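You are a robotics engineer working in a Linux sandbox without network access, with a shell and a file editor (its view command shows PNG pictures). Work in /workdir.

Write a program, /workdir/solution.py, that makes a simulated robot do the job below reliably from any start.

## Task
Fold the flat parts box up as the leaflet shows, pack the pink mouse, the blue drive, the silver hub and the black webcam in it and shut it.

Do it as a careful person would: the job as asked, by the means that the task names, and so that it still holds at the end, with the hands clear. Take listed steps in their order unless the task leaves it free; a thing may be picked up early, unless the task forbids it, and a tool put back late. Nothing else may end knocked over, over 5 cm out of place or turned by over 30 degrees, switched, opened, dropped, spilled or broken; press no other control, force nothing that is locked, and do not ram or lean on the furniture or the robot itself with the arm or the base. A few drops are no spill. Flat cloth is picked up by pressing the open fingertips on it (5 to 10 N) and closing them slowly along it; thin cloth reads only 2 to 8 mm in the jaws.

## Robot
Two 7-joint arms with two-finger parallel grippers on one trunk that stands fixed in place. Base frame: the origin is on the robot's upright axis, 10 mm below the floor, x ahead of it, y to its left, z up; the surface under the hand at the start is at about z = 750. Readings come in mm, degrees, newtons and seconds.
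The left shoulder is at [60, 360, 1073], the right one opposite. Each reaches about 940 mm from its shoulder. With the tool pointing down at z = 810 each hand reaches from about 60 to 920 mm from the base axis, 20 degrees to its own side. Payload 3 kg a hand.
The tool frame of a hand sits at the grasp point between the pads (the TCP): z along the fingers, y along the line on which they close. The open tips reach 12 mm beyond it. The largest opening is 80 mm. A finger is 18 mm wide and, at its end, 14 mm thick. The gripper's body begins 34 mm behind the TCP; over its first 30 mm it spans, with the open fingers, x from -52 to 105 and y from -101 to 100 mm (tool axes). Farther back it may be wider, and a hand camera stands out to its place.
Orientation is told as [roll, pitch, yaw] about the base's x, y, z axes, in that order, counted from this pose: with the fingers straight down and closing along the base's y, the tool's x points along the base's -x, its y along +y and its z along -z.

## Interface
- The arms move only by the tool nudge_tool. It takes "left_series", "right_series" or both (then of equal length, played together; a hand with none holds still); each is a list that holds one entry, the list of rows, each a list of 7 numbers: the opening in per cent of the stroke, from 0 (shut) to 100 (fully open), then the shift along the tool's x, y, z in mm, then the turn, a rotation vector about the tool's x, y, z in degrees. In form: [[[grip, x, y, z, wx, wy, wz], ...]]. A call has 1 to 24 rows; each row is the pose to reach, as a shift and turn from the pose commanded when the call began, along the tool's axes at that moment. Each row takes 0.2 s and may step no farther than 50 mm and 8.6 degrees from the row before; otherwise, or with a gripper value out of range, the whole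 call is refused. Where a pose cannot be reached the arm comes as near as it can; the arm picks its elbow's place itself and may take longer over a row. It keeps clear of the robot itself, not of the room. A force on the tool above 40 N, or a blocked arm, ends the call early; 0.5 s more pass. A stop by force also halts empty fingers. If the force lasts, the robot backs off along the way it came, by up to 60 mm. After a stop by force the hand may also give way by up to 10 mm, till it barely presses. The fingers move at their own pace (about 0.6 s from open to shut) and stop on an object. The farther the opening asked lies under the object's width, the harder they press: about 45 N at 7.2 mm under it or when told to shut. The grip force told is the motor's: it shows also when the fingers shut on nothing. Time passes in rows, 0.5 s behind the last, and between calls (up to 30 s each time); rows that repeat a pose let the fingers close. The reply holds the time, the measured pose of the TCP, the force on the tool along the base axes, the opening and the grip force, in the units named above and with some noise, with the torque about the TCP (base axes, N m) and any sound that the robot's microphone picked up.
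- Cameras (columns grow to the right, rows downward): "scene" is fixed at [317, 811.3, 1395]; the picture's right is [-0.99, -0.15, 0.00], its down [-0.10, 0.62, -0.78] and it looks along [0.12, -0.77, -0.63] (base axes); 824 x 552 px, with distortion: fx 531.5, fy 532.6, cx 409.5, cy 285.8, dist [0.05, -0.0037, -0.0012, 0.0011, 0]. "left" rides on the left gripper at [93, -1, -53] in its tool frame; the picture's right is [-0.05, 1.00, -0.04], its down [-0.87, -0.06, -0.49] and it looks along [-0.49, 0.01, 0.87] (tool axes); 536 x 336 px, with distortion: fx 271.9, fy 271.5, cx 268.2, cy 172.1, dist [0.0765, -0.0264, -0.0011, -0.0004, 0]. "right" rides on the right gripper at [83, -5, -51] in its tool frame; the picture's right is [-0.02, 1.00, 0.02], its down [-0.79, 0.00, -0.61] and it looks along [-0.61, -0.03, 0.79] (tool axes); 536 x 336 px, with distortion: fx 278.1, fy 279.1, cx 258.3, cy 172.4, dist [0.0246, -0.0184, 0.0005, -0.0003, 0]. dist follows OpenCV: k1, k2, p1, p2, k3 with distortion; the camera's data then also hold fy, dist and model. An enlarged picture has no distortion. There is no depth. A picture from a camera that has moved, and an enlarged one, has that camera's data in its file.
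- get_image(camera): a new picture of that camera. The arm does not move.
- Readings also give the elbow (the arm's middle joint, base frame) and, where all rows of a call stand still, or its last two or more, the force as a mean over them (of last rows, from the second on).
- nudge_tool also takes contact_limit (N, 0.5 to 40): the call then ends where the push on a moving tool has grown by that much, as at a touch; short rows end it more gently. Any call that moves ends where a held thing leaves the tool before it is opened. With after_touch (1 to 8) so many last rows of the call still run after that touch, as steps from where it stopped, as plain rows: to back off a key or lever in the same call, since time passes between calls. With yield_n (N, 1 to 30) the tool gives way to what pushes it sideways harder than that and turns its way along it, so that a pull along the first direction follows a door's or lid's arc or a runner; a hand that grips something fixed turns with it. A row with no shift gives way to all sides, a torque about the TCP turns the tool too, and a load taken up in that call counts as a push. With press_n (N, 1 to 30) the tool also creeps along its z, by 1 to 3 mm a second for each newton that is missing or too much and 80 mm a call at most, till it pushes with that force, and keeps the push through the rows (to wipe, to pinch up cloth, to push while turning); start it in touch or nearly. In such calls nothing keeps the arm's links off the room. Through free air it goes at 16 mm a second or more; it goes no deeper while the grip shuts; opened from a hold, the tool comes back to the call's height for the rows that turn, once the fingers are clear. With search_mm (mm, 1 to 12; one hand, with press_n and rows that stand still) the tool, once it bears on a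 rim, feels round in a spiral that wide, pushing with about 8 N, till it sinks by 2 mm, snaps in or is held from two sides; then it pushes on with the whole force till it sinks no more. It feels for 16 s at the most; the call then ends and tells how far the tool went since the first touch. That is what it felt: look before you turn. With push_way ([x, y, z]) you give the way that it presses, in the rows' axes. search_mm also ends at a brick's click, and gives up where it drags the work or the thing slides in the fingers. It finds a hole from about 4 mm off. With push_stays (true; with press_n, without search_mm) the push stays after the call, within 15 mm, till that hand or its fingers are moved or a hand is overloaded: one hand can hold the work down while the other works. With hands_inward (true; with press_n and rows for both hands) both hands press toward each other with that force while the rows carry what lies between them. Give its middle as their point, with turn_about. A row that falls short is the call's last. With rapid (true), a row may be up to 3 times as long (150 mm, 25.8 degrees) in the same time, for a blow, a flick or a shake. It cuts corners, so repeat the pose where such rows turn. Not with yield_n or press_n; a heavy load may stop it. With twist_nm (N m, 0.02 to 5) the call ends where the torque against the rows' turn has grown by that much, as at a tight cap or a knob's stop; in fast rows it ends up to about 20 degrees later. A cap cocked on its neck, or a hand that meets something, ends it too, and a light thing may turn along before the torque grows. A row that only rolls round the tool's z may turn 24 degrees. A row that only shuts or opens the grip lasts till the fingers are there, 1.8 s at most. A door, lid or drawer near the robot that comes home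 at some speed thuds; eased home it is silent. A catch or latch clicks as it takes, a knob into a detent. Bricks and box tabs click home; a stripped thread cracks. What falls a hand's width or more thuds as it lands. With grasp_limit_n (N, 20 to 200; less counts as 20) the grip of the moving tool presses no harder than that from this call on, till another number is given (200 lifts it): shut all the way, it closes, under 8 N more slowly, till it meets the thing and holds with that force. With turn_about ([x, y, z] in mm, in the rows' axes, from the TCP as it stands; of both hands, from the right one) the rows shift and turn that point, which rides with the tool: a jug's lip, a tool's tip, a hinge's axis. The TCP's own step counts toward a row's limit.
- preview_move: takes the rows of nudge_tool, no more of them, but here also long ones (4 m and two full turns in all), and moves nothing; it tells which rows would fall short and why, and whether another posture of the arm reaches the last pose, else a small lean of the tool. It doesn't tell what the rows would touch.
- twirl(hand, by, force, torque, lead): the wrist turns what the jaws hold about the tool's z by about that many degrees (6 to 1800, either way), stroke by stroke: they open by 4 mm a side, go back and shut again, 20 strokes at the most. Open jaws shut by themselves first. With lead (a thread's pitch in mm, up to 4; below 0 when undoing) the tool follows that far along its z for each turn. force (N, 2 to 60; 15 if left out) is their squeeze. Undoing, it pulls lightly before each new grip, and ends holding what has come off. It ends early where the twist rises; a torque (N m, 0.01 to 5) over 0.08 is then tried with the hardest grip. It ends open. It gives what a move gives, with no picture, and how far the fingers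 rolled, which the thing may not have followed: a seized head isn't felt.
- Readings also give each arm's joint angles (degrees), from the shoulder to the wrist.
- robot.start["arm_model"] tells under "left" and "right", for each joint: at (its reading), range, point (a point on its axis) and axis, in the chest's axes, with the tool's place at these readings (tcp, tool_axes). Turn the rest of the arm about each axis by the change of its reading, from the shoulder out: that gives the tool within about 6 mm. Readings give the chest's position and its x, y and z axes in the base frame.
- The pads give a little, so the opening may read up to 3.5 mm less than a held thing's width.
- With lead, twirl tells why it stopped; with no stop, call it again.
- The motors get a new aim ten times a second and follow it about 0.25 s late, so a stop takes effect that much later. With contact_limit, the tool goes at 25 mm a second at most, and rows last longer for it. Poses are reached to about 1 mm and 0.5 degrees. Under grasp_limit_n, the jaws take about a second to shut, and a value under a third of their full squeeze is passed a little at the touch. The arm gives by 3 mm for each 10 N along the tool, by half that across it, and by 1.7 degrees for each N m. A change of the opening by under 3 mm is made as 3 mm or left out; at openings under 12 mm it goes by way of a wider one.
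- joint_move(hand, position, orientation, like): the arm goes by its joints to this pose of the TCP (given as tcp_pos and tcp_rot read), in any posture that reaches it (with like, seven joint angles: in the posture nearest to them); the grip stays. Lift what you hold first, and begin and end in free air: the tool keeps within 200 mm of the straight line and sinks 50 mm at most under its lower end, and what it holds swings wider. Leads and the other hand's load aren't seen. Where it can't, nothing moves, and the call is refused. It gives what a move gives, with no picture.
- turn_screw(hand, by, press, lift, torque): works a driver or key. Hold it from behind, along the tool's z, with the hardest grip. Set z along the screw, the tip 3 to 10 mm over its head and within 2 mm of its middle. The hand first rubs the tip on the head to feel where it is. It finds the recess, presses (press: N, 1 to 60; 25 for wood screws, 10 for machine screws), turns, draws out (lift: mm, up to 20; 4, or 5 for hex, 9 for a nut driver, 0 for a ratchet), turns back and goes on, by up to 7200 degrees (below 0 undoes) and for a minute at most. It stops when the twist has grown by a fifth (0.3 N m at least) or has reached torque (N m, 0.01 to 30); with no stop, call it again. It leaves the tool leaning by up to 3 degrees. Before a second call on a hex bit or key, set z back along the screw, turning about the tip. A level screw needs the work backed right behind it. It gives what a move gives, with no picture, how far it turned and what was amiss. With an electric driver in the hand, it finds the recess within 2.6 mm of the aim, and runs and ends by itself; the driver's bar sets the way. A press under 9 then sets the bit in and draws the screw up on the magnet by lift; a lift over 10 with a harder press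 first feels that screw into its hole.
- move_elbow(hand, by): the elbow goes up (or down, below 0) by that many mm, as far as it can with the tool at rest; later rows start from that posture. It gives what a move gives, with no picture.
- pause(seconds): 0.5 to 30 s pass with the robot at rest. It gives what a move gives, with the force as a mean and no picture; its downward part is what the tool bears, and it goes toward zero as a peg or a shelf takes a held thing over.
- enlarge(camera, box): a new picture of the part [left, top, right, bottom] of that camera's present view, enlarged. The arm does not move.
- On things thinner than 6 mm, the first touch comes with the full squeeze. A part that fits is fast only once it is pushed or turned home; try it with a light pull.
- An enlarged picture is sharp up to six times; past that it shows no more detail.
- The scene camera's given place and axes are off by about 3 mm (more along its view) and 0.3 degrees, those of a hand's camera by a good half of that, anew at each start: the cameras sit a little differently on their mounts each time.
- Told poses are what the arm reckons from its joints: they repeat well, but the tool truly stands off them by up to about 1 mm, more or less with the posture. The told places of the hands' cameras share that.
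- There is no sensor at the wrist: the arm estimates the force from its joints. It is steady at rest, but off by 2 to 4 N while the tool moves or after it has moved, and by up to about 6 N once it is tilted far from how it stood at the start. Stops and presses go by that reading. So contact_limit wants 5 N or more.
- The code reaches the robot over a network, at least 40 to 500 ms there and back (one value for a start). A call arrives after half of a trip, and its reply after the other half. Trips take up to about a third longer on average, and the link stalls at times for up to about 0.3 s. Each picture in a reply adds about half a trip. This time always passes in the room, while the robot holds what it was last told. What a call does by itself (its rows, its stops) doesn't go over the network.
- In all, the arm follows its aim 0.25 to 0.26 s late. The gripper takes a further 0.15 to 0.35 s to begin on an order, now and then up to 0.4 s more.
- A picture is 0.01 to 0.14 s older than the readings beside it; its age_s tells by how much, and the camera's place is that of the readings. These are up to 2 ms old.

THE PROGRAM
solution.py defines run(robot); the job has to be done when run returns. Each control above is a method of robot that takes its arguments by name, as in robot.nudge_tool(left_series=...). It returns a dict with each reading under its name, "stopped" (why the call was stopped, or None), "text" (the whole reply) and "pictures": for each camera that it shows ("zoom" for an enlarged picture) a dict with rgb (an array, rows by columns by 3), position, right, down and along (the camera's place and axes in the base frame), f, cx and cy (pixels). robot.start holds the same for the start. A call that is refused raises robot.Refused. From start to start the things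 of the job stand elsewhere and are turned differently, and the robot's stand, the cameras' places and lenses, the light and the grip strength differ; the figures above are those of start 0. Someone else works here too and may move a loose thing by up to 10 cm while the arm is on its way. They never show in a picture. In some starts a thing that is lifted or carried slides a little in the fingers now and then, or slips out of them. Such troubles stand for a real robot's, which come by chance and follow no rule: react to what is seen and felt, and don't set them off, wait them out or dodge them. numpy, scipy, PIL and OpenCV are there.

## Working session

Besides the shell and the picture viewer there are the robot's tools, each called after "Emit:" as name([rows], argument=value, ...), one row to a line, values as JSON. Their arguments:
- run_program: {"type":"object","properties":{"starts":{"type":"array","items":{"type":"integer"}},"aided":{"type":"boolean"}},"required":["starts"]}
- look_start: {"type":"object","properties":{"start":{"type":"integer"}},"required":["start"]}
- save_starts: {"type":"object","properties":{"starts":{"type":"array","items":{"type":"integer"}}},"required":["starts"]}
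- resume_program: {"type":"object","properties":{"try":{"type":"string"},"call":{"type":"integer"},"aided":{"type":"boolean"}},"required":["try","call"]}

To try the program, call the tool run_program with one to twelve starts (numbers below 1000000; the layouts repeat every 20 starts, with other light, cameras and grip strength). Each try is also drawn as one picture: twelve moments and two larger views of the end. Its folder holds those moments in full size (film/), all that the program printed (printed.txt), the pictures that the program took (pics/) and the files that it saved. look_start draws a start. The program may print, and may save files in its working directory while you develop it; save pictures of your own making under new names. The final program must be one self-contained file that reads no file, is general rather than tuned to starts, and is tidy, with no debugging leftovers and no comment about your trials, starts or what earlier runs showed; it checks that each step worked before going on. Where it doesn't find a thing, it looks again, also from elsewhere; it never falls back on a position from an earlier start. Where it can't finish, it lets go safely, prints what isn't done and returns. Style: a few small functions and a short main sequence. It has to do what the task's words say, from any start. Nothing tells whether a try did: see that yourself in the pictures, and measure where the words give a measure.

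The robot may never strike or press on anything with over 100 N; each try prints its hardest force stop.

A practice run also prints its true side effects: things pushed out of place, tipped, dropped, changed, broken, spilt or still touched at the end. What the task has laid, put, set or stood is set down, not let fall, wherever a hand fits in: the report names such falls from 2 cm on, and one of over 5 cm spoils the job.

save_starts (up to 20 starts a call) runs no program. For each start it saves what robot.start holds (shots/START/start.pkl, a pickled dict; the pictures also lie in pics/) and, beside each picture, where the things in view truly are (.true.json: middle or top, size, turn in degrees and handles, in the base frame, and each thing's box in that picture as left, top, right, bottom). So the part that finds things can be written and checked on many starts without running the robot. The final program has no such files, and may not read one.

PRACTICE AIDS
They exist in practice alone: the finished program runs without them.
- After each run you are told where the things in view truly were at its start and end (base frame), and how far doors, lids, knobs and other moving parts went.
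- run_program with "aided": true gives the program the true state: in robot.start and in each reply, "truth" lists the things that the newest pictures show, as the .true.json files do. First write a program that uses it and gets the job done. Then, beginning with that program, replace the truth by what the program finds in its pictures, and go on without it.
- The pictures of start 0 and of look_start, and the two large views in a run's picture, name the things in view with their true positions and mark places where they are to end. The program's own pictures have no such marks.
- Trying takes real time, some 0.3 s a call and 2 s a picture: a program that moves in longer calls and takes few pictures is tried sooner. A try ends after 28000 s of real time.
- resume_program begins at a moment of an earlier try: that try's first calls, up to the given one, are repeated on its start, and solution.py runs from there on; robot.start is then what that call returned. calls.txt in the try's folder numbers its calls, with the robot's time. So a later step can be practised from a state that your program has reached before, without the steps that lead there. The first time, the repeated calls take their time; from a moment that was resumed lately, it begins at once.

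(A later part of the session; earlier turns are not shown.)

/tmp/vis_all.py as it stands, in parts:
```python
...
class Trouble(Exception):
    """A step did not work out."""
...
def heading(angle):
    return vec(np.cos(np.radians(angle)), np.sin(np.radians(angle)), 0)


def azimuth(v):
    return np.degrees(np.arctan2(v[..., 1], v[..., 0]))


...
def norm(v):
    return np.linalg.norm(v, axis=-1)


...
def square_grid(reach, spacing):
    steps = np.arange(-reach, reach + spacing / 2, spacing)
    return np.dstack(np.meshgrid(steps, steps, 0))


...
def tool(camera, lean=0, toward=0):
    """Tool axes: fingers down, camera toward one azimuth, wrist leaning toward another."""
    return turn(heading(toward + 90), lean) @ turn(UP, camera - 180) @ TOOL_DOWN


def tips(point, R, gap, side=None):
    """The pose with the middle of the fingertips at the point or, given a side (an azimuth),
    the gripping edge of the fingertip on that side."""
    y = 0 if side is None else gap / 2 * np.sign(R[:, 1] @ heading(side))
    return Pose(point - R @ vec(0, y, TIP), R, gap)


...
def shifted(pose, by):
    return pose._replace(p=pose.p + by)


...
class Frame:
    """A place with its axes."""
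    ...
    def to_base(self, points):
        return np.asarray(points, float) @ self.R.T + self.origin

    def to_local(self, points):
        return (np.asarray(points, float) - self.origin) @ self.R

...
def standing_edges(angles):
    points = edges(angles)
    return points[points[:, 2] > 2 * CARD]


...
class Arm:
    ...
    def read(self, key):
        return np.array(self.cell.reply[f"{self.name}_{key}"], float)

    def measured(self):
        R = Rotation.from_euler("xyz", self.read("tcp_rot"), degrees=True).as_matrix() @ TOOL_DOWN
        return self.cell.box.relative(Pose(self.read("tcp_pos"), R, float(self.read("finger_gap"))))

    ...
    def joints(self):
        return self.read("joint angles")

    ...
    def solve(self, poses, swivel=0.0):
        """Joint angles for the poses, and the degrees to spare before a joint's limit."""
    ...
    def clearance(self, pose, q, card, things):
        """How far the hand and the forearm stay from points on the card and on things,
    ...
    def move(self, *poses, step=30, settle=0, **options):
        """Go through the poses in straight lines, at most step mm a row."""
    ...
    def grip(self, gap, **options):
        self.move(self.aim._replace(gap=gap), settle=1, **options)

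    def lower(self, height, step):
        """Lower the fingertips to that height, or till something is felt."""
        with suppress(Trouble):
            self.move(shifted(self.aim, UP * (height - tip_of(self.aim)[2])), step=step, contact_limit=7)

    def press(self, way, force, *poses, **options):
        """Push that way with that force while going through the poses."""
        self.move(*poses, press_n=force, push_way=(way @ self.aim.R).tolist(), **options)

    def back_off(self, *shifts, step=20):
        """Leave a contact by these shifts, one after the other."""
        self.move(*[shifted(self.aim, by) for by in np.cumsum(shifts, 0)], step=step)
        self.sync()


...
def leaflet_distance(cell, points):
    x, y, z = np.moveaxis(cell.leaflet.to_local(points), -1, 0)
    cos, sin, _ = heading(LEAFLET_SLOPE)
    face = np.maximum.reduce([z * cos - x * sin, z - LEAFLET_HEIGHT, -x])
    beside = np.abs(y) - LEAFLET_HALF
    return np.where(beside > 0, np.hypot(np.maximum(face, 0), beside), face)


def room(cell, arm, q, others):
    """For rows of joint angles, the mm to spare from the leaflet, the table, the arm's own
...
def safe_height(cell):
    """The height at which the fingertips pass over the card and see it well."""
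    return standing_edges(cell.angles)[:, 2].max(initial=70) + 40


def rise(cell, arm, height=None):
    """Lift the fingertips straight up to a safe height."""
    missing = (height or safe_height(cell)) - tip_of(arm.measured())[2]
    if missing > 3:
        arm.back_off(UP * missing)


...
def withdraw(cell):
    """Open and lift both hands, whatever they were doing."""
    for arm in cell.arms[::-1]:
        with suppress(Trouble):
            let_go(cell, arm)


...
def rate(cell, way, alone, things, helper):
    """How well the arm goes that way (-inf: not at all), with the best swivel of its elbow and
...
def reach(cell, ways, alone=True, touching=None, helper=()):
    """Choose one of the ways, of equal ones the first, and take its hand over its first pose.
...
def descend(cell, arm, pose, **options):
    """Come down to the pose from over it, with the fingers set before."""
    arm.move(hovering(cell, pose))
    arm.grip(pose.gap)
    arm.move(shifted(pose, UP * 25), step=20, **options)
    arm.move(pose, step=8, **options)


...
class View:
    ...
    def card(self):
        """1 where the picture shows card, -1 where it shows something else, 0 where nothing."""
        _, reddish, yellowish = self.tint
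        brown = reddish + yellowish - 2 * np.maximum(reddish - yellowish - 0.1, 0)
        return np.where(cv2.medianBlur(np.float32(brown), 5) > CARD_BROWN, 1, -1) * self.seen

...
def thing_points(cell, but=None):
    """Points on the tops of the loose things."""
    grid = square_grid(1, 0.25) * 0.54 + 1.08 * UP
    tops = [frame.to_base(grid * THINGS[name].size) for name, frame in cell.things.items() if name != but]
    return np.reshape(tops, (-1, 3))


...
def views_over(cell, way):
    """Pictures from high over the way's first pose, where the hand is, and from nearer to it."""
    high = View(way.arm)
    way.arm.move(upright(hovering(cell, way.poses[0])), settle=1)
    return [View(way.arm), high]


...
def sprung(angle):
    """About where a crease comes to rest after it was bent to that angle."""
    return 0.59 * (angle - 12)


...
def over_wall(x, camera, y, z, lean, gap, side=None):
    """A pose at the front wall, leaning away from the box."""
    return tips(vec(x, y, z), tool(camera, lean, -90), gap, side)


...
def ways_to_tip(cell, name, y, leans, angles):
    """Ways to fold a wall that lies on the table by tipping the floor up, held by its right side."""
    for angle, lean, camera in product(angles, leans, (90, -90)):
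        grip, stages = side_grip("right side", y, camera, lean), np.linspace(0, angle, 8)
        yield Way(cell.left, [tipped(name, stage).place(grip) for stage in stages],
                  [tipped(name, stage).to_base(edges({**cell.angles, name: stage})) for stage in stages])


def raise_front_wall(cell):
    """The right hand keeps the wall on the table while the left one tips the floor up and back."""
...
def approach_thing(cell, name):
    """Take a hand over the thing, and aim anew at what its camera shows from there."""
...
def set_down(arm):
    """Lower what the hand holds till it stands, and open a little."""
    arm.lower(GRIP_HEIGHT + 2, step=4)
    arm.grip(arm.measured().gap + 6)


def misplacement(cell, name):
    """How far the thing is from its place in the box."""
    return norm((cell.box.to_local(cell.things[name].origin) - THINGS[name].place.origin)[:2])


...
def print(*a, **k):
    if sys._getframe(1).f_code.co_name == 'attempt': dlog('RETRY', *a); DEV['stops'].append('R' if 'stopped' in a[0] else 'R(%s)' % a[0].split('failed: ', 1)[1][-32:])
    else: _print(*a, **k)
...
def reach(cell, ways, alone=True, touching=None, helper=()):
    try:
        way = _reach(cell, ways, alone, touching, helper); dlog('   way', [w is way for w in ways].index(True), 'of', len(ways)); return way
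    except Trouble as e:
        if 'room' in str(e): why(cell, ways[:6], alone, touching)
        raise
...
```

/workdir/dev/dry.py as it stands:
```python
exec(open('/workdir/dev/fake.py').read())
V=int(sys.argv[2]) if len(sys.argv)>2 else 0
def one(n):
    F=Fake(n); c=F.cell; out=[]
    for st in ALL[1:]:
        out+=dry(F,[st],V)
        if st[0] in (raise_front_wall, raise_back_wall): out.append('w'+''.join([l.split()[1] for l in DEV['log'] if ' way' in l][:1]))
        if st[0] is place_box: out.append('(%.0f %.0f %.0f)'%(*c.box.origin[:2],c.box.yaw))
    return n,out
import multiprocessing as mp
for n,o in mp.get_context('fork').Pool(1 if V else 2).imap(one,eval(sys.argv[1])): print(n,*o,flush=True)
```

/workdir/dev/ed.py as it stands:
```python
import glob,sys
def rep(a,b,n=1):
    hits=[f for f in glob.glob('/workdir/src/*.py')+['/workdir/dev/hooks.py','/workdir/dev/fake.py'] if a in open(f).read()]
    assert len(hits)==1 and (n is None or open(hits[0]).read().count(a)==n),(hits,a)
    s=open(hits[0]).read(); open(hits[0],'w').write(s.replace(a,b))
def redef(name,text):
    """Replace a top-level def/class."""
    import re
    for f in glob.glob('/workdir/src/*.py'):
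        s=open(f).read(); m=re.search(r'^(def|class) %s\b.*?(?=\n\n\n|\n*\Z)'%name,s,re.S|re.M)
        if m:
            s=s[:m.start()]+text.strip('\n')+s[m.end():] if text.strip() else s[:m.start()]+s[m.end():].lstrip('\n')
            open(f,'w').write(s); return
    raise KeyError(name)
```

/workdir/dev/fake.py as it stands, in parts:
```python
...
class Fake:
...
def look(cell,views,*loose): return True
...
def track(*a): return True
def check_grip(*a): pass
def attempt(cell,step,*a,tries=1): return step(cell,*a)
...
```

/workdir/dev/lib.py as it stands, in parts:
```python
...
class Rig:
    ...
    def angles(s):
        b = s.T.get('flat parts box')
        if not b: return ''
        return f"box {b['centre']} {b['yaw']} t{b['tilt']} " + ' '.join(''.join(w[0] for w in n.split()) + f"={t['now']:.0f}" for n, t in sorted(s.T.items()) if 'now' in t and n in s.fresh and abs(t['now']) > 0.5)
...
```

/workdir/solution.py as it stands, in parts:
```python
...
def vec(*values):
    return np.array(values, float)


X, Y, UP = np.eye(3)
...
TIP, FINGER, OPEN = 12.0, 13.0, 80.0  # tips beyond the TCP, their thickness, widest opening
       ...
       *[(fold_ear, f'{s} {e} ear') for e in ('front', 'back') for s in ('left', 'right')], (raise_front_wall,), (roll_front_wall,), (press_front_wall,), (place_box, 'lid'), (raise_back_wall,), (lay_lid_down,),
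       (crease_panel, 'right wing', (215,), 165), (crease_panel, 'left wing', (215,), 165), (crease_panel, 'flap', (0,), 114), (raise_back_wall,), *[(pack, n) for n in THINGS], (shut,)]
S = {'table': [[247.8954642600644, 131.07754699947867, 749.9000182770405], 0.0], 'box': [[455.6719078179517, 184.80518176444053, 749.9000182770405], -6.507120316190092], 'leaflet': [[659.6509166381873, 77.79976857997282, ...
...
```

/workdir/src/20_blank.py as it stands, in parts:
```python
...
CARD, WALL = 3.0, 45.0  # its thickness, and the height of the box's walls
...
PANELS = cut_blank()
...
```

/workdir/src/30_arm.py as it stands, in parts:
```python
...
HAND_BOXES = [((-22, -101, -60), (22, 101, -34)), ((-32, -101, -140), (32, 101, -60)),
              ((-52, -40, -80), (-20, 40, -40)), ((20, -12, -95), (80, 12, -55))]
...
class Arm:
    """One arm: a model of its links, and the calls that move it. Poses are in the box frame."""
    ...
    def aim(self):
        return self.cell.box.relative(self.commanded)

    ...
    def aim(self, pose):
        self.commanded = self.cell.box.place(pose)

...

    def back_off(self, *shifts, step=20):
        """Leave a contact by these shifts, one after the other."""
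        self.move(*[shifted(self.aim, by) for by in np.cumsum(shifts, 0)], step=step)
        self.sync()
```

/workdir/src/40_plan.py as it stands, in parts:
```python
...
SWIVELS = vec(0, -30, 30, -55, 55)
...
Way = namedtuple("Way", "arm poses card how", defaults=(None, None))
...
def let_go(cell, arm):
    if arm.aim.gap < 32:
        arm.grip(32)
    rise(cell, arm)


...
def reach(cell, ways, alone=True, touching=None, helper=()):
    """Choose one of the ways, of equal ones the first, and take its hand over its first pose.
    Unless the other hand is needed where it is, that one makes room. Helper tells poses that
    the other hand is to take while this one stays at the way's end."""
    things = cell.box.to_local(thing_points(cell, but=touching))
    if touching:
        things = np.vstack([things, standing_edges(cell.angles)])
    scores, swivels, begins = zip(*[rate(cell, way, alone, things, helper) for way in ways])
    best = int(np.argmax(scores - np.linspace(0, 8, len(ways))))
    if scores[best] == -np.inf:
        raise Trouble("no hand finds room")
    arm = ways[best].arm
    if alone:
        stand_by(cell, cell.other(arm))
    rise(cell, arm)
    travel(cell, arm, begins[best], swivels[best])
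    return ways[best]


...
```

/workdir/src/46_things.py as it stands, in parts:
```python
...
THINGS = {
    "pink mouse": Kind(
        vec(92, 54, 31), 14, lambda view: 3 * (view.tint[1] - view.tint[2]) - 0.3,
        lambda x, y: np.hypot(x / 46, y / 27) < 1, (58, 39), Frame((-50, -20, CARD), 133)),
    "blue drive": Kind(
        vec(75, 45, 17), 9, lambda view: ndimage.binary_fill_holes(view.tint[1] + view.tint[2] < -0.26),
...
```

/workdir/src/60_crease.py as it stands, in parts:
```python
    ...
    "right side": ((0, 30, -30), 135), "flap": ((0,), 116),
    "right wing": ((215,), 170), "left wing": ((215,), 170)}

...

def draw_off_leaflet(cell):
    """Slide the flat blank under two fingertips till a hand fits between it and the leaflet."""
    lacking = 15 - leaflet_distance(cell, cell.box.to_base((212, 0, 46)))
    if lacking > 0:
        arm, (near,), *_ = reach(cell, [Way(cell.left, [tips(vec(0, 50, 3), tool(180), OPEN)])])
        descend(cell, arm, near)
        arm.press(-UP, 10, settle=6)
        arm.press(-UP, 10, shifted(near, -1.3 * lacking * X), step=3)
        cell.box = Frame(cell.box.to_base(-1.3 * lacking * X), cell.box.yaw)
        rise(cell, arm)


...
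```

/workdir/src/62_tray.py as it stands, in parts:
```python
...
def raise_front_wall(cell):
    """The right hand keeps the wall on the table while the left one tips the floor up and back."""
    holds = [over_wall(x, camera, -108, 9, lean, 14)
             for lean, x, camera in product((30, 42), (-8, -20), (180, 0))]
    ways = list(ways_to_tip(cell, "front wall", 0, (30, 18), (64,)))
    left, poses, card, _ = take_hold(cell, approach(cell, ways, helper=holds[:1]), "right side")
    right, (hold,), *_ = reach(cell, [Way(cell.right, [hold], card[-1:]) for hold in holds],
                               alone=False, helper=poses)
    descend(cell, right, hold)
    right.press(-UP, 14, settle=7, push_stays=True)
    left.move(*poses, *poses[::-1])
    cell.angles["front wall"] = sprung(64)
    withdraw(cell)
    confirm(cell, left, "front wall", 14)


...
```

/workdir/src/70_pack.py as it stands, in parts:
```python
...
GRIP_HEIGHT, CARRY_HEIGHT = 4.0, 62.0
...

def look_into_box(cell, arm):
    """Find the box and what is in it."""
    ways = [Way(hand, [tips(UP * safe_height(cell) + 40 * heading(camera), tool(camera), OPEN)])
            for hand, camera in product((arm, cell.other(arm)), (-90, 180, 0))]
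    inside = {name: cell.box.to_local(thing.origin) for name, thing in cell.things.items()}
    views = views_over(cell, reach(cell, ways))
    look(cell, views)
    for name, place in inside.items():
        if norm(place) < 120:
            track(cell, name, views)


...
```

```bash
cd /workdir && export OMP_NUM_THREADS=1 && cat > /tmp/a.py <<'E'
exec(open('/workdir/dev/fake.py').read())
res={}
for n,b in ((0,(458,199,-5)),(2,(565,136,-3)),(12,(445,311,13))):
    F=Fake(n); c=F.cell; c.box=Frame((b[0],b[1],c.box.origin[2]),b[2]); L,R=c.arms
    c.angles.update({k:90 for k in PANELS if 'ear' in k or 'side' in k})
    for y,lean,th in ((55,35,56),(55,30,56)):
        w=next(ways_to_tip(c,'front wall',y,(lean,),(th,)))
        QL=[L.solve(w.poses,s) for s in SWIVELS]; cl=min(map(L.clearance,w.poses,QL[0][0],w.card,cycle([np.zeros((0,3))])))
        for x,yy,(rc,rl,tw) in product((-12,),(-108,-120),((-90,22,-90),(-90,26,-90),(90,35,-90),(90,42,-90),(110,38,-70),(125,35,-70),(180,22,-90))):
            h=tips(vec(x,yy,6),tool(rc,rl,tw),14); best=-99; cr=0
            bx=HAND_BOXES+[(R.camera - (22, 18, 26), R.camera + (15, 18, 10))]
            low=min((h.p+vec(*product(*zip(*b_)))@h.R.T)[:,2].min() for b_ in bx)
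            for s in SWIVELS:
                q,sp=R.solve([h],s)
                if sp[0]<2: continue
                cr=R.clearance(h,q[0],w.card[-1],np.zeros((0,3)))
                ql,spl=QL[0]
                if spl.min()>2: best=max(best,room(c,R,q,ql)[0])
            res.setdefault((y,lean,x,yy,rc,rl,tw),[]).append((round(best),round(cl),round(cr),round(low)))
for k in sorted(res,key=lambda k:-np.median([r[0] for r in res[k]]))[:24]: print(k,res[k])
E
python3 /tmp/a.py
```

```text
(55, 35, -12, -120, -90, 26, -90) [(41, 7, 17, 9), (41, 6, 17, 8), (41, 10, 17, 8)]
(55, 35, -12, -120, 110, 38, -70) [(36, 7, 8, 15), (25, 6, 8, 15), (34, 10, 8, 15)]
(55, 30, -12, -120, -90, 26, -90) [(34, 17, 17, 9), (34, 15, 17, 8), (34, 17, 17, 8)]
(55, 35, -12, -120, 90, 42, -90) [(34, 7, 17, 10), (23, 6, 17, 10), (33, 10, 17, 10)]
(55, 35, -12, -108, -90, 26, -90) [(31, 7, 8, 9), (31, 6, 8, 8), (31, 10, 8, 8)]
(55, 35, -12, -120, -90, 22, -90) [(31, 7, 14, 17), (31, 6, 14, 16), (31, 10, 14, 16)]
(55, 30, -12, -120, 110, 38, -70) [(31, 17, 8, 15), (20, 15, 8, 15), (30, 17, 8, 15)]
(55, 35, -12, -108, 110, 38, -70) [(31, 7, 1, 15), (20, 6, 1, 15), (29, 10, 1, 15)]
(55, 35, -12, -120, 90, 35, -90) [(30, 7, 22, 19), (19, 6, 22, 19), (29, 10, 22, 19)]
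(55, 30, -12, -120, 90, 42, -90) [(29, 17, 17, 10), (18, 15, 17, 10), (28, 17, 17, 10)]
(55, 35, -12, -108, 90, 42, -90) [(28, 7, 9, 10), (17, 6, 9, 10), (27, 10, 9, 10)]
(55, 35, -12, -108, 90, 35, -90) [(26, 7, 13, 19), (15, 6, 13, 19), (25, 10, 13, 19)]
(55, 30, -12, -108, 110, 38, -70) [(27, 17, 1, 15), (16, 15, 1, 15), (25, 17, 1, 15)]
(55, 30, -12, -120, -90, 22, -90) [(25, 17, 14, 17), (25, 15, 14, 16), (25, 17, 14, 16)]
(55, 30, -12, -120, 90, 35, -90) [(26, 17, 22, 19), (15, 15, 22, 19), (25, 17, 22, 19)]
(55, 30, -12, -108, -90, 26, -90) [(24, 17, 8, 9), (24, 15, 8, 8), (24, 17, 8, 8)]
(55, 30, -12, -108, 90, 42, -90) [(24, 17, 9, 10), (13, 15, 9, 10), (23, 17, 9, 10)]
(55, 35, -12, -108, -90, 22, -90) [(22, 7, 7, 17), (22, 6, 7, 16), (22, 10, 7, 16)]
(55, 30, -12, -108, 90, 35, -90) [(22, 17, 13, 19), (12, 15, 13, 19), (21, 17, 13, 19)]
(55, 35, -12, -120, 125, 35, -70) [(17, 7, 9, 14), (17, 6, 9, 14), (17, 10, 9, 14)]
(55, 30, -12, -108, -90, 22, -90) [(15, 17, 7, 17), (15, 15, 7, 16), (15, 17, 7, 16)]
(55, 30, -12, -120, 125, 35, -70) [(11, 17, 9, 14), (11, 15, 9, 14), (11, 17, 9, 14)]
(55, 35, -12, -108, 125, 35, -70) [(9, 7, 7, 14), (9, 6, 7, 14), (9, 10, 7, 14)]
(55, 30, -12, -108, 125, 35, -70) [(2, 17, 7, 14), (2, 15, 7, 14), (2, 17, 7, 14)]
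```

```bash
cd /workdir && export OMP_NUM_THREADS=1 && cat > /tmp/e.py <<'E'
import sys; sys.path.insert(0,'dev')
from ed import *
rep('''    holds = [over_wall(x, camera, -108, 9, lean, 14)
             for lean, x, camera in product((30, 42), (-8, -20), (180, 0))]
    ways = list(ways_to_tip(cell, "front wall", 0, (30, 18), (64,)))
''','''    holds = over_wall(-8, -90, -116, 9, 23, 14), over_wall(-8, 90, -110, 10, 35, 14)
    ways = list(ways_to_tip(cell, "front wall", 48, (29, 20), (62,)))
''')
rep("sprung(64)","sprung(62)")
E
python3 /tmp/e.py; timeout 500 python3 dev/dry.py "[0,2,15,12]"; dev/rs 103 22 313 'ALL[11:19]'; (python3 dev/dry.py "range(20)" > /tmp/dry.txt 2>&1 &)
```

```text
0 (458 199 -5) w0 (478 192 -17) w0 w4
2 (565 136 -3) w0 (558 149 -13) w0 w4
15 (556 202 2) w0 (556 135 -6) w0 w4
12 (445 311 13) w0 (405 364 -3) w0 w4
```

Emit:
resume_program(try="103_start22", call=313, aided=true)

```text
start 22: the program ran to its end; ended at 825 s after 114 calls; force stops 0; side effects: none; picture: runs/107_start22/film.png
truly, at the start (base frame, mm): flat parts box middle [616.0, 100.0, 738.0], turned 21.0 degrees; pink mouse middle [461.0, -157.0, 752.0], turned -139.0 degrees; flat parts box inside top [616.0, 102.0, 740.0], turned 21.0 degrees; blue drive middle [570.0, -201.0, 745.0], turned -138.0 degrees; silver hub middle [607.0, -281.0, 745.0], turned -22.0 degrees; black webcam middle [425.0, -291.0, 750.0], turned -49.0 degrees; flat parts box back wall middle [580.0, 198.0, 738.0], turned to -0.0 degrees (shut 90.0, open 0.0); flat parts box left back ear middle [464.0, 153.0, 738.0], turned to 0.0 degrees (shut 90.0, open 0.0); flat parts box left side middle [500.0, 56.0, 738.0], turned to 0.0 degrees (shut 90.0, open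 0.0); flat parts box lid middle [545.0, 290.0, 738.0], turned to -0.0 degrees (shut 90.0, open 0.0); flat parts box left lid wing middle [437.0, 253.0, 738.0], turned to 0.0 degrees (shut 90.0, open 0.0); flat parts box left front ear middle [538.0, -44.0, 738.0], turned to -0.0 degrees (shut 90.0, open 0.0); flat parts box right back ear middle [696.0, 241.0, 738.0], turned to 0.0 degrees (shut 90.0, open 0.0); flat parts box right side middle [733.0, 144.0, 738.0], turned to 0.0 degrees (shut 90.0, open 0.0); flat parts box front wall middle [653.0, 2.0, 738.0], turned to -0.0 degrees (shut 90.0, open 0.0); flat parts box right lid wing middle [651.0, 333.0, 738.0], turned to 0.0 degrees (shut 90.0, open 0.0)
truly, at the end (base frame, mm): flat parts box middle [566.0, 116.0, 739.0], turned -8.0 degrees; pink mouse middle [461.0, -157.0, 752.0], turned -139.0 degrees; flat parts box inside top [567.0, 118.0, 740.0], turned -8.0 degrees; blue drive middle [570.0, -201.0, 745.0], turned -138.0 degrees; silver hub middle [607.0, -281.0, 745.0], turned -22.0 degrees; black webcam middle [425.0, -291.0, 750.0], turned -49.0 degrees; flat parts box wall top middle [548.0, -12.0, 747.0], turned to 1.3 degrees (shut 90.0, open 0.0); flat parts box front wall middle [552.0, 13.0, 742.0], turned to 10.1 degrees (shut 90.0, open 0.0); flat parts box inner wall middle [545.0, -36.0, 752.0], turned to 0.3 degrees (shut 90.0, open 0.0); flat parts box right front ear middle [627.0, 27.0, 761.0], turned to 86.4 degrees (shut 90.0, open 0.0); flat parts box left front ear middle [483.0, 48.0, 761.0], turned to 88.8 degrees (shut 90.0, open 0.0); flat parts box right side middle [667.0, 102.0, 761.0], turned to 90.0 degrees (shut 90.0, open 0.0); flat parts box left side middle [466.0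, 131.0, 761.0], turned to 89.9 degrees (shut 90.0, open 0.0); flat parts box right back ear middle [653.0, 183.0, 761.0], turned to 89.7 degrees (shut 90.0, open 0.0); flat parts box left back ear middle [502.0, 206.0, 761.0], turned to 86.8 degrees (shut 90.0, open 0.0); flat parts box back wall middle [581.0, 220.0, 739.0], turned to -0.0 degrees (shut 90.0, open 0.0)
truly, parts that move: flat parts box back wall turns from 90 (shut) to 0 (open) degrees: -0 at the start, -1.5 to -0 on the way, -0 at the end; flat parts box left back ear turns from 90 (shut) to 0 (open) degrees: 0 at the start, 0 to 87 on the way, 86.8 at the end; flat parts box left side turns from 90 (shut) to 0 (open) degrees: 0 at the start, 0 to 89.9 on the way, 89.9 at the end; flat parts box lid turns from 90 (shut) to 0 (open) degrees: -0 at the start, -0 to 0.1 on the way, 0 at the end; flat parts box left lid wing turns from 90 (shut) to 0 (open) degrees: 0 at the start, 0 to 0 on the way, 0 at the end; flat parts box left front ear turns from 90 (shut) to 0 (open) degrees: -0 at the start, -0 to 90 on the way, 88.8 at the end; flat parts box right back ear turns from 90 (shut) to 0 (open) degrees: 0 at the start, 0 to 90 on the way, 89.7 at the end; flat parts box right side turns from 90 (shut) to 0 (open) degrees: 0 at the start, 0 to 90.7 on the way, 90 at the end
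@317 raise_front_ fw=10 rs=90 e3,2,2,2,2,1,1 #334 raise_fro the held thing left the tool R R(the front wall springs back) R(the front wall springs back) R(the front wall springs back) FAIL the front wall springs back
@427 end
```

```bash
cd /workdir && dev/lg 107 22 324 364 'descend\|views'
```

```text
#326 take_hold l 102,48,26 ln29 F1,-1,1 g9.9:0N box-3,+1,+0.4
#327 take_hold l 102,48,26 ln29 F1,-1,2 g2.9:20N rs=90
#328 reach r -8,-116,111 ln23 F1,0,0 g32.0:0N 
   way 0 of 2
#333 raise_fro r -7,-116,6 ln23 F-4,-2,15 g13.8:0N box-1,+2,+0.4
#334 raise_fro l 101,30,74 ln7 F-1,-1,-1 g0.0:16N box+0,+2,-0.6
   !! stopped in row 7 (left hand): the held thing left the tool
RETRY raise front wall failed: the left arm stopped in row 7 (left hand): the held thing left the tool; the commanded pose is now the measur
#335 let_go r -5,-117,6 ln23 F1,-0,11 g31.4:0N box-2,+2,-0.6
#336 rise r -8,-116,104 ln23 F1,-1,0 g32.0:0N box-3,+2,-0.6
#337 let_go l 102,29,75 ln7 F-2,-1,-0 g32.0:0N box-3,+2,-0.6
#338 rise l 102,29,109 ln7 F-0,-2,-0 g32.0:0N box-3,+2,-0.6
#339 rise r -8,-116,109 ln23 F-0,1,-2 g32.0:0N box-3,+2,-0.6
#340 stand_by r -54,-644,280 ln0 F1,2,-0 g32.0:0N box-3,+2,-0.6
#341 reach l 101,48,230 ln0 F-1,0,-0 g32.0:0N box-3,+2,-0.6
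   way 0 of 4
#344 LOOK True {} 
#349 take_hold l 101,48,26 ln29 F-1,-1,1 g9.9:0N 
#350 take_hold l 101,48,26 ln29 F-0,-1,1 g2.9:20N 
#351 reach r -8,-117,110 ln23 F1,1,0 g32.0:0N 
   way 0 of 2
#356 raise_fro r -8,-116,6 ln23 F-4,-2,15 g13.8:0N 
#357 raise_fro l 102,23,83 ln2 F0,-1,0 g2.9:20N box+0,-8,+0.1 TILT27 fw=27
#358 raise_fro l 102,48,27 ln29 F2,-2,2 g2.9:20N box+1,+1,+0.1 fw=0
#359 let_go r -5,-117,6 ln23 F3,1,11 g31.4:0N 
#360 rise r -8,-116,104 ln23 F1,0,-1 g32.0:0N fw=10
#361 let_go l 102,48,27 ln29 F1,-2,2 g32.0:0N 
#362 rise l 101,48,109 ln29 F0,-1,0 g32.0:0N 
#363 rise r -8,-116,110 ln23 F-0,2,-1 g32.0:0N 
#364 stand_by r -44,-645,280 ln0 F2,2,1 g32.0:0N 
```

View /workdir/runs/107_start22/film.png

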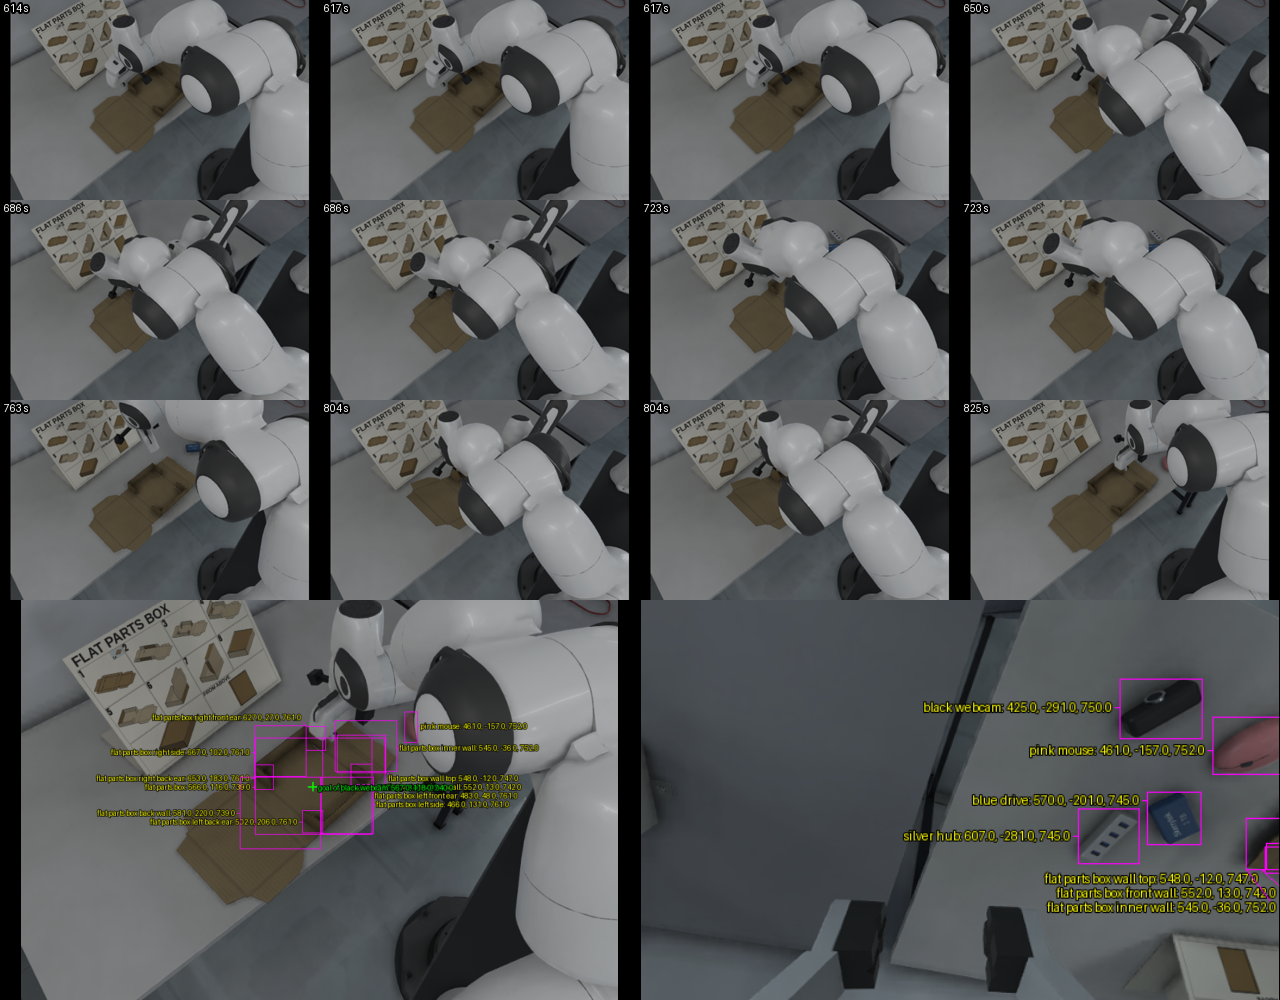

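```bash
cd /workdir && cat > /tmp/e.py <<'E'
import sys; sys.path.insert(0,'dev')
from ed import *
rep('''    left.move(*poses, *poses[::-1])
''','''    left.move(*poses)
    right.back_off(vec(0, -20, 20), vec(0, -50, 70))
    left.move(*poses[::-1])
''')
E
python3 /tmp/e.py; cat /tmp/dry.txt; dev/rs 103 22 313 'ALL[11:]'
```

```text
0 (458 199 -5) w0 (478 192 -17) w0 w4
1 (531 148 -3) w0 (538 161 -13) w0 w4
2 (565 136 -3) w0 (558 149 -13) w0 w4
3 (528 153 -2) w0 (541 153 -14) w0 w0
4 (645 226 -18) lls/lift_le-11 w0 (625 146 -14) w0 w4
5 (540 201 -3) rfw/raise_f-28 w0 (540 148 -15) w0 w4
6 (542 213 -1) w0 (542 153 -13) w0 w4
7 (489 163 4) w0 (476 256 -0) w0 w4
8 (505 149 -2) w0 (505 149 -8) w0 w4
9 (449 270 7) w0 (429 270 -9) w0 w4
10 (530 221 -1) rfw/raise_f-21 w0 (530 154 -13) w0 w4
11 (527 208 -2) rfw/raise_f-31 w0 (520 148 -4) w0 w4
12 (445 311 13) w0 (405 364 -3) w0 w4
13 (533 202 -2) rfw/raise_f-30 w0 (513 149 -8) w0 w4
14 (466 149 4) w0 (433 296 -6) w0 w0
15 (556 202 2) w0 (556 135 -6) w0 w4
16 (517 207 -2) rfw/raise_f-32 w0 (510 134 -4) w0 w0
17 (533 148 -3) w0 (540 148 -15) w0 w4
18 (479 441 -31) lls/lift_le!room fs:ls/flatten!room fs:rs/hold_si!room fe:lfe/fold_ea!room fe:rfe/fold_ea!room fe:lbe/hold_si!room fe:rbe/hold_si!room w0 rfw/roll_fr!room pfw/press_f!room (459 314 -7) w0 w4
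19 (503 254 -1) w0 (490 161 -9) w0 w0
```

Emit:
resume_program(try="103_start22", call=313, aided=true)

```text
start 22: the program ran to its end; ended at 1463 s after 486 calls; force stops 0; side effects: none; picture: runs/108_start22/film.png
truly, at the start (base frame, mm): flat parts box middle [616.0, 100.0, 738.0], turned 21.0 degrees; pink mouse middle [461.0, -157.0, 752.0], turned -139.0 degrees; flat parts box inside top [616.0, 102.0, 740.0], turned 21.0 degrees; blue drive middle [570.0, -201.0, 745.0], turned -138.0 degrees; silver hub middle [607.0, -281.0, 745.0], turned -22.0 degrees; black webcam middle [425.0, -291.0, 750.0], turned -49.0 degrees; flat parts box back wall middle [580.0, 198.0, 738.0], turned to -0.0 degrees (shut 90.0, open 0.0); flat parts box left back ear middle [464.0, 153.0, 738.0], turned to 0.0 degrees (shut 90.0, open 0.0); flat parts box left side middle [500.0, 56.0, 738.0], turned to 0.0 degrees (shut 90.0, open 0.0); flat parts box lid middle [545.0, 290.0, 738.0], turned to -0.0 degrees (shut 90.0, open 0.0); flat parts box left lid wing middle [437.0, 253.0, 738.0], turned to 0.0 degrees (shut 90.0, open 0.0); flat parts box left front ear middle [538.0, -44.0, 738.0], turned to -0.0 degrees (shut 90.0, open 0.0); flat parts box right back ear middle [696.0, 241.0, 738.0], turned to 0.0 degrees (shut 90.0, open 0.0); flat parts box right side middle [733.0, 144.0, 738.0], turned to 0.0 degrees (shut 90.0, open 0.0); flat parts box front wall middle [653.0, 2.0, 738.0], turned to -0.0 degrees (shut 90.0, open 0.0); flat parts box right lid wing middle [651.0, 333.0, 738.0], turned to 0.0 degrees (shut 90.0, open 0.0)
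truly, at the end (base frame, mm): flat parts box middle [550.0, 157.0, 738.0], turned -13.0 degrees; pink mouse middle [495.0, 150.0, 755.0], turned -149.0 degrees; flat parts box inside top [550.0, 158.0, 740.0], turned -13.0 degrees; blue drive middle [552.0, 28.0, 745.0], turned -172.0 degrees; silver hub middle [607.0, -281.0, 745.0], turned -22.0 degrees; black webcam middle [425.0, -291.0, 750.0], turned -49.0 degrees; flat parts box wall top middle [532.0, 80.0, 784.0], turned to 88.8 degrees (shut 90.0, open 0.0); flat parts box right front ear middle [603.0, 64.0, 761.0], turned to 89.6 degrees (shut 90.0, open 0.0); flat parts box front wall middle [531.0, 77.0, 761.0], turned to 89.3 degrees (shut 90.0, open 0.0); flat parts box inner wall middle [533.0, 84.0, 762.0], turned to 90.3 degrees (shut 90.0, open 0.0); flat parts box right side middle [649.0, 133.0, 761.0], turned to 90.5 degrees (shut 90.0, open 0.0); flat parts box left side middle [451.0, 180.0, 761.0], turned to 90.5 degrees (shut 90.0, open 0.0); flat parts box right back ear middle [642.0, 216.0, 761.0], turned to 88.6 degrees (shut 90.0, open 0.0); flat parts box left back ear middle [494.0, 252.0, 761.0], turned to 86.3 degrees (shut 90.0, open 0.0); flat parts box back wall middle [574.0, 257.0, 747.0], turned to 22.2 degrees (shut 90.0, open 0.0); flat parts box lid flap middle [611.0, 415.0, 830.0], turned to 70.2 degrees (shut 90.0, open 0.0)
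truly, parts that move: flat parts box back wall turns from 90 (shut) to 0 (open) degrees: -0 at the start, -1.4 to 73.3 on the way, 22.2 at the end; flat parts box left back ear turns from 90 (shut) to 0 (open) degrees: 0 at the start, 0 to 88.7 on the way, 86.3 at the end; flat parts box left side turns from 90 (shut) to 0 (open) degrees: 0 at the start, 0 to 90.6 on the way, 90.5 at the end; flat parts box lid turns from 90 (shut) to 0 (open) degrees: -0 at the start, -2.6 to 1.3 on the way, -0.7 at the end; flat parts box left lid wing turns from 90 (shut) to 0 (open) degrees: 0 at the start, 0 to 169.6 on the way, 98.5 at the end; flat parts box left front ear turns from 90 (shut) to 0 (open) degrees: -0 at the start, -0 to 95.1 on the way, 89.6 at the end; flat parts box right back ear turns from 90 (shut) to 0 (open) degrees: 0 at the start, 0 to 90 on the way, 88.6 at the end; flat parts box right side turns from 90 (shut) to 0 (open) degrees: 0 at the start, 0 to 91 on the way, 90.5 at the end
@317 raise_front_ fw=27 rs=90 e3,1lfe+10 
@346 roll_front_w fw=90 iw=99 rfe=90 wt=80 e1 
@392 press_front_ iw=90 wt=89 e1 
@403 place_box l e2 
@418 raise_back_w bw=26 e1,1 
@436 lay_lid_down bw=8 e2 
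@456 crease_panel rw rw=98 e1:1,1:18,1:40,2rw-9:98 
@544 crease_panel lw lw=99 e1:0,1:19,1:45,1lw-9:99 
@629 crease_panel f f=70 e1lw-9:1,2lw-9:17,3lw-9:42,5lw-9f+8:70 
@704 raise_back_w bw=22 e2,1lw-9 
@722 pack pm epm(0,-1,86),pm>61(1,-1,-88),pm(1,-1,-88),1,pm(1,-1,88) R(pink mouse is not in the fingers) 
@755 pack bd ebd(1,1,-3),bd!>231(0,0,-1),bd(0,0,8),bd(0,0,2),bd(0,0,2) #765 pack the held thing left the tool R #782 descend the force on the tool changed by as much R #790 descend the force on the tool changed by as much R #798 descend the force on the tool changed by as much R FAIL the right arm stopped in row 7 (right hand): the force on the tool cha
@799 end
```

```bash
cd /workdir && dev/lg 108 22 723 784 'views' | grep -v "descend.*,1[0-9][0-9] ln"; grep -H -B2 "left the tool" runs/10[13]_*/log.txt | grep -A1 " pack " | cut -c6-140
```

```text
#723 stand_by l -194,334,280 ln0 F1,-1,1 g80.0:0N box+2,-1,+0.7
#724 reach r -16,-320,230 ln0 F0,0,0 g31.7:0N box+2,-1,+0.7
   way 0 of 48
#730 descend r -14,-320,29 ln0 F0,1,1 g76.2:0N box+2,-1,+0.7
#731 descend r -14,-319,4 ln0 F-0,2,1 g76.2:0N box+2,-1,+0.7
#732 pack r -14,-319,4 ln0 F0,2,1 g0.0:15N box+2,-1,+0.7
RETRY pack: pink mouse failed: the pink mouse is not in the fingers
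#733 let_go r -14,-319,4 ln0 F-0,2,1 g32.0:0N box+2,-1,+0.7
#734 rise r -14,-320,152 ln0 F-1,0,-3 g32.0:0N box+2,-1,+0.7
#735 reach r -14,-319,231 ln0 F0,1,-1 g32.0:0N box+2,-1,+0.7
   way 0 of 48
#739 reach r -57,-277,230 ln0 F1,1,-1 g75.8:0N box+2,-1,+0.7
   way 0 of 48
#745 descend r -57,-277,29 ln0 F-0,-0,1 g75.8:0N box+2,-1,+0.7
#746 descend r -58,-276,4 ln0 F1,1,2 g75.8:0N box+2,-1,+0.7
#747 pack r -58,-276,4 ln0 F1,1,1 g49.3:20N box+2,-1,+0.7
#748 pack r -51,-20,66 ln0 F0,1,-0 g49.3:20N box+2,-1,+0.7
#749 set_down r -50,-19,7 ln0 F0,0,2 g49.3:20N box+2,-1,+0.7
#750 set_down r -50,-19,6 ln0 F1,0,1 g55.4:0N box+2,-1,+0.7
#751 rise r -50,-20,151 ln0 F0,2,-2 g55.4:0N box+2,-1,+0.7
#752 reach r -0,-40,230 ln0 F-0,1,-0 g55.4:0N box+2,-1,+0.7
   way 0 of 6
#755 LOOK True {} 
===== pack bd
#756 reach r 101,-334,230 ln0 F-0,1,-0 g80.0:0N 
   way 1 of 48
#762 descend r 101,-335,29 ln0 F-0,1,2 g66.9:0N 
#763 descend r 101,-335,4 ln0 F-0,2,1 g66.9:0N 
#764 pack r 101,-335,4 ln0 F-0,1,1 g42.6:20N 
#765 pack r 22,-89,67 ln0 F0,-0,0 g31.7:0N 
   !! stopped in row 15 (right hand): the held thing left the tool
#766 set_down r 23,-87,48 ln0 F1,1,2 g0.0:16N box+0,+2,+0.5
   !! stopped in row 8 (right hand): the force on the tool changed by as much as was asked
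#767 set_down r 22,-88,48 ln0 F-0,2,1 g6.1:0N box-0,+4,+0.5
RETRY pack: blue drive failed: the right arm stopped in row 15 (right hand): the held thing left the tool; the commanded pose is now the mea
#768 let_go r 22,-88,48 ln0 F1,1,2 g32.0:0N box-2,+8,+0.5
#769 rise r 22,-89,153 ln0 F1,1,-1 g32.0:0N box-2,+8,+0.5
#770 reach r 101,-336,230 ln0 F0,2,-0 g32.0:0N box-2,+8,+0.5
   way 1 of 48
#774 reach r -114,-385,330 ln0 F0,2,-1 g66.9:0N box-2,+8,+0.5
   way 0 of 1
#776 reach r 43,-110,230 ln0 F-1,-0,1 g66.9:0N box-2,+8,+0.5
   way 16 of 48
#782 descend r 43,-112,48 ln0 F-0,0,1 g66.9:0N box-2,+8,+0.5
   !! stopped in row 7 (right hand): the force on the tool changed by as much as was asked
RETRY pack: blue drive failed: the right arm stopped in row 7 (right hand): the force on the tool changed by as much as was asked; the comma
#783 rise r 43,-112,152 ln0 F0,1,-1 g66.9:0N box-2,+8,+0.5
#784 reach r 44,-112,229 ln0 F-0,2,-0 g66.9:0N box-2,+8,+0.5
101_start20/log.txt-#807 pack r 115,-485,4 ln0 F2,-0,-0 g45.6:25N 
101_start20/log.txt-#808 pack r 89,-383,67 ln0 F1,-1,-2 g0.8:0N 
101_start20/log.txt:   !! stopped in row 8 (right hand): the held thing left the tool

103_start38/log.txt-#794 pack r 214,-187,4 ln0 F-0,-0,0 g29.2:23N 
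103_start38/log.txt-#795 pack r 100,-91,66 ln0 F1,-2,-1 g13.7:0N 
103_start38/log.txt:   !! stopped in row 11 (right hand): the held thing left the tool
```

```bash
cd /workdir && export OMP_NUM_THREADS=1 && cat > /tmp/e.py <<'E'
import sys; sys.path.insert(0,'dev')
from ed import *
rep("(215,), 170)","(215,), 165)",2)
rep('''        things = np.vstack([things, standing_edges(cell.angles)])
''','''        walls = (standing_edges(cell.angles) + square_grid(4, 8)[:, :, None]).reshape(-1, 3)
        things = np.vstack([things, walls, walls * (1, 1, 0.25)])
''')
rep('''    if arm.aim.gap < 32:
        arm.grip(32)
''','''    if arm.aim.gap < 32:
        arm.grip(max(32, arm.measured().gap + 8))
''')
redef('draw_off_leaflet','''
def draw_off_leaflet(cell):
    """Slide the flat blank under two fingertips till a hand fits between it and the leaflet."""
    lacking = 13 - leaflet_distance(cell, cell.box.to_base((212, 0, 46)))
    if lacking > 0:
        arm, (near,), *_ = reach(cell, [Way(cell.left, [tips(vec(0, 50, 3), tool(180), OPEN)])])
        descend(cell, arm, near)
        arm.drag(-1.3 * lacking * X)
        cell.box = Frame(cell.box.to_base(-1.3 * lacking * X), cell.box.yaw)
        rise(cell, arm)
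''')
rep('''    def back_off(self''','''    def drag(self, shift):
        """Press on what lies under the fingertips and slide it by that shift."""
        self.press(-UP, 10, settle=6)
        self.press(-UP, 10, shifted(self.aim, shift), step=3)

    def back_off(self''')
redef('check_grip','''
def drag_clear(cell, name):
    """Slide the thing under the fingertips away from what stands too near it."""
    def over(cameras):
        top = cell.box.to_local(cell.things[name].origin) + UP * (WALL + 15)
        return [Way(arm, [tips(top, tool(camera), 0)]) for arm, camera in product(cell.arms, cameras)]

    def room_along(shift):
        return sum(cdist((own + t * shift)[:, :2], near[:, :2]).min(1).clip(max=35).sum() for t in (0.5, 1))

    way = reach(cell, over((180, -90, 90)))
    if not track(cell, name, views_over(cell, way)):
        return
    own = cell.box.to_local(cell.things[name].to_base(square_grid(0.5, 0.25) * THINGS[name].size)).reshape(-1, 3)
    near = np.vstack([standing_edges(cell.angles), cell.box.to_local(thing_points(cell, but=name))])
    descend(cell, way.arm, over([azimuth(way.poses[0].R[:, 0])])[0].poses[0], contact_limit=10)
    way.arm.lower(GRIP_HEIGHT, step=2)
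    way.arm.drag(max((26 * heading(angle) for angle in range(0, 360, 15)), key=room_along))


def grip_thing(arm, name):
    arm.grip(0, grasp_limit_n=25)
    if not 0.65 < arm.measured().gap / THINGS[name].size[1] < 1.2:
        raise Trouble(f"the {name} is not in the fingers")
''')
redef('look_into_box','''
def look_into_box(cell):
    """Find the box and what is in it."""
    nearest_first = sorted(cell.arms, key=lambda arm: norm(arm.aim.p))
    ways = [Way(arm, [tips(UP * safe_height(cell) + 40 * heading(camera), tool(camera), OPEN)])
            for arm, camera in product(nearest_first, (-90, 180, 0))]
    inside = [name for name, thing in cell.things.items() if norm(cell.box.to_local(thing.origin)) < 120]
    views = views_over(cell, reach(cell, ways))
    look(cell, views)
    for name in inside:
        track(cell, name, views)
''')
redef('pack','''
def carry_in(cell, name):
    try:
        arm, (grip, *carried), *_ = approach_thing(cell, name)
        descend(cell, arm, grip, contact_limit=10)
    except Trouble:
        drag_clear(cell, name)
        raise
    grip_thing(arm, name)
    try:
        arm.move(*carried, settle=1)
    finally:
        turned = azimuth(arm.aim.R[:, 0]) - azimuth(grip.R[:, 0])
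        cell.things[name] = Frame(cell.box.to_base(arm.aim.p * (1, 1, 0)), cell.things[name].yaw + turned)
        grip_thing(arm, name)
        set_down(arm)


def pack(cell, name):
    try:
        carry_in(cell, name)
    finally:
        withdraw(cell)
        look_into_box(cell)
    if misplacement(cell, name) > 14:
        raise Trouble(f"the {name} is not in its place")
''')
rep("def check_grip(*a): pass","def grip_thing(*a): pass")
E
python3 /tmp/e.py; cat > /tmp/a.py <<'E'
exec(open('/workdir/dev/fake.py').read())
F=Fake(5); c=F.cell; c.box=Frame((540,201,c.box.origin[2]),-3); L,R=c.arms
c.angles.update({k:90 for k in PANELS if 'ear' in k or 'side' in k})
holds = over_wall(-8, -90, -116, 9, 23, 14), over_wall(-8, 90, -110, 10, 35, 14)
ways = list(ways_to_tip(c, "front wall", 48, (29, 20), (62,))); w=ways[0]
print(rate(c,w,True,np.zeros((0,3)),holds[:1])[:2])
for s in SWIVELS:
    q,sp=L.solve(w.poses,s); print(s,sp.min().round(),[room(c,L,q,R.solve(holds[:1],t)[0]).min().round() for t in SWIVELS], q[0],q[-1])
mv=Arm.move
def move(self,*a,**k):
    mv(self,*a,**k); print(self.name,self.joints(),F.worst)
Arm.move=move
raise_front_wall(c)
F=Fake(18); c=F.cell; print(c.box.origin,c.box.yaw,c.leaflet.origin,c.leaflet.yaw,c.table.origin,c.table.yaw,{k:v.origin for k,v in c.things.items()})
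E
python3 /tmp/a.py
```

```text
(np.float64(17.846732775958273), np.float64(0.0))
0.0 57.0 [np.float64(-2.0), np.float64(-2.0), np.float64(-2.0), np.float64(-2.0), np.float64(-2.0)] [ -21.5   41.5   27.9  115.1   22.1   30.1 -112.1] [ 40.5  34.7 -14.6 100.4 -24.4  62.6 -51. ]
-30.0 58.0 [np.float64(-2.0), np.float64(-2.0), np.float64(-2.0), np.float64(-2.0), np.float64(-2.0)] [   1.6   37.6    4.7  112.9   45.9   37.8 -126.7] [ 59.6  40.2 -36.8 101.2  -8.3  59.4 -61. ]
30.0 53.0 [np.float64(-2.0), np.float64(-2.0), np.float64(-2.0), np.float64(-2.0), np.float64(-2.0)] [ -32.7   46.5   38.3  115.9    4.4   28.1 -100.3] [ 19.7  34.4   9.6  99.2 -38.1  68.  -43.2]
-55.0 52.0 [np.float64(-4.0), np.float64(-4.0), np.float64(-4.0), np.float64(-14.0), np.float64(-4.0)] [  21.    39.1  -16.2  111.3   60.4   46.4 -133.8] [ 70.1  46.9 -49.6 101.3   4.6  59.1 -69.1]
55.0 49.0 [np.float64(-2.0), np.float64(-2.0), np.float64(-2.0), np.float64(-2.0), np.float64(-2.0)] [-37.7  49.6  42.8 115.9  -5.3  28.1 -93.7] [  5.   37.5  27.5  98.2 -47.9  73.5 -38.2]
left [ 11.3  25.3   0.  117.7   0.   37.  -81.7] (99, '')
left [ -11.5   27.9   17.6  117.    33.1   40.6 -115.2] (99, '')
left [ -11.5   27.9   17.6  117.    33.1   40.6 -115.2] (99, '')
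left [ -11.2   35.5   17.7  115.3   34.    35.2 -118.5] (99, '')
left [ -11.1   38.9   17.8  114.2   34.3   33.2 -119.8] (99, '')
left [ -11.1   38.9   17.8  114.2   34.3   33.2 -119.8] (99, '')
left [ -11.1   38.9   17.8  114.2   34.3   33.2 -119.8] (99, '')
right [ 35.2  29.6   8.6 115.8  66.5  21.7  74.3] (99, '')
right [ 35.2  29.6   8.6 115.8  66.5  21.7  74.3] (99, '')
right [ 32.6  40.   12.1 110.8  74.5  17.6  63.3] (np.float64(92.05599033457085), 'descend')
right [ 31.9  43.6  13.1 108.6  76.8  16.5  59.8] (np.float64(88.88362335855803), 'descend')
right [ 31.9  43.6  13.1 108.6  76.8  16.5  59.8] (np.float64(88.88362335855803), 'descend')
left [ 43.3  35.1 -17.8 100.5 -22.3  62.  -52.3] (np.float64(-27.933990637794864), 'raise_front_wall')
right [ 28.1  25.4  10.1 123.7  71.7  23.2  63.9] (np.float64(-27.933990637794864), 'raise_front_wall')
left [ -10.3   38.8   16.9  114.1   35.2   33.5 -120.4] (np.float64(-27.933990637794864), 'raise_front_wall')
right [ 28.1  25.4  10.1 123.7  71.7  23.2  63.9] (np.float64(-27.933990637794864), 'raise_front_wall')
right [ 28.4  24.    9.8 124.3  70.4  23.8  65.5] (np.float64(-27.933990637794864), 'raise_front_wall')
left [ -10.3   38.8   16.9  114.1   35.2   33.5 -120.4] (np.float64(-27.933990637794864), 'raise_front_wall')
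left [ -10.5   27.8   16.6  116.9   33.8   40.8 -115.6] (np.float64(-27.933990637794864), 'raise_front_wall')
left [  28.7   18.3    0.   129.4    0.    32.3 -154.3] (np.float64(-27.933990637794864), 'raise_front_wall')
[488.9 289.4 747.5] 3.170000000000001 [707.4 151.4 747.5] 11.202807971046456 [256.9 289.4 747.5] 13.000000000000004 {'pink mouse': array([360. ,  57. , 747.5]), 'blue drive': array([541. ,  39. , 747.5]), 'silver hub': array([ 467. , -138. ,  747.5]), 'black webcam': array([627. ,  33. , 747.5])}
```

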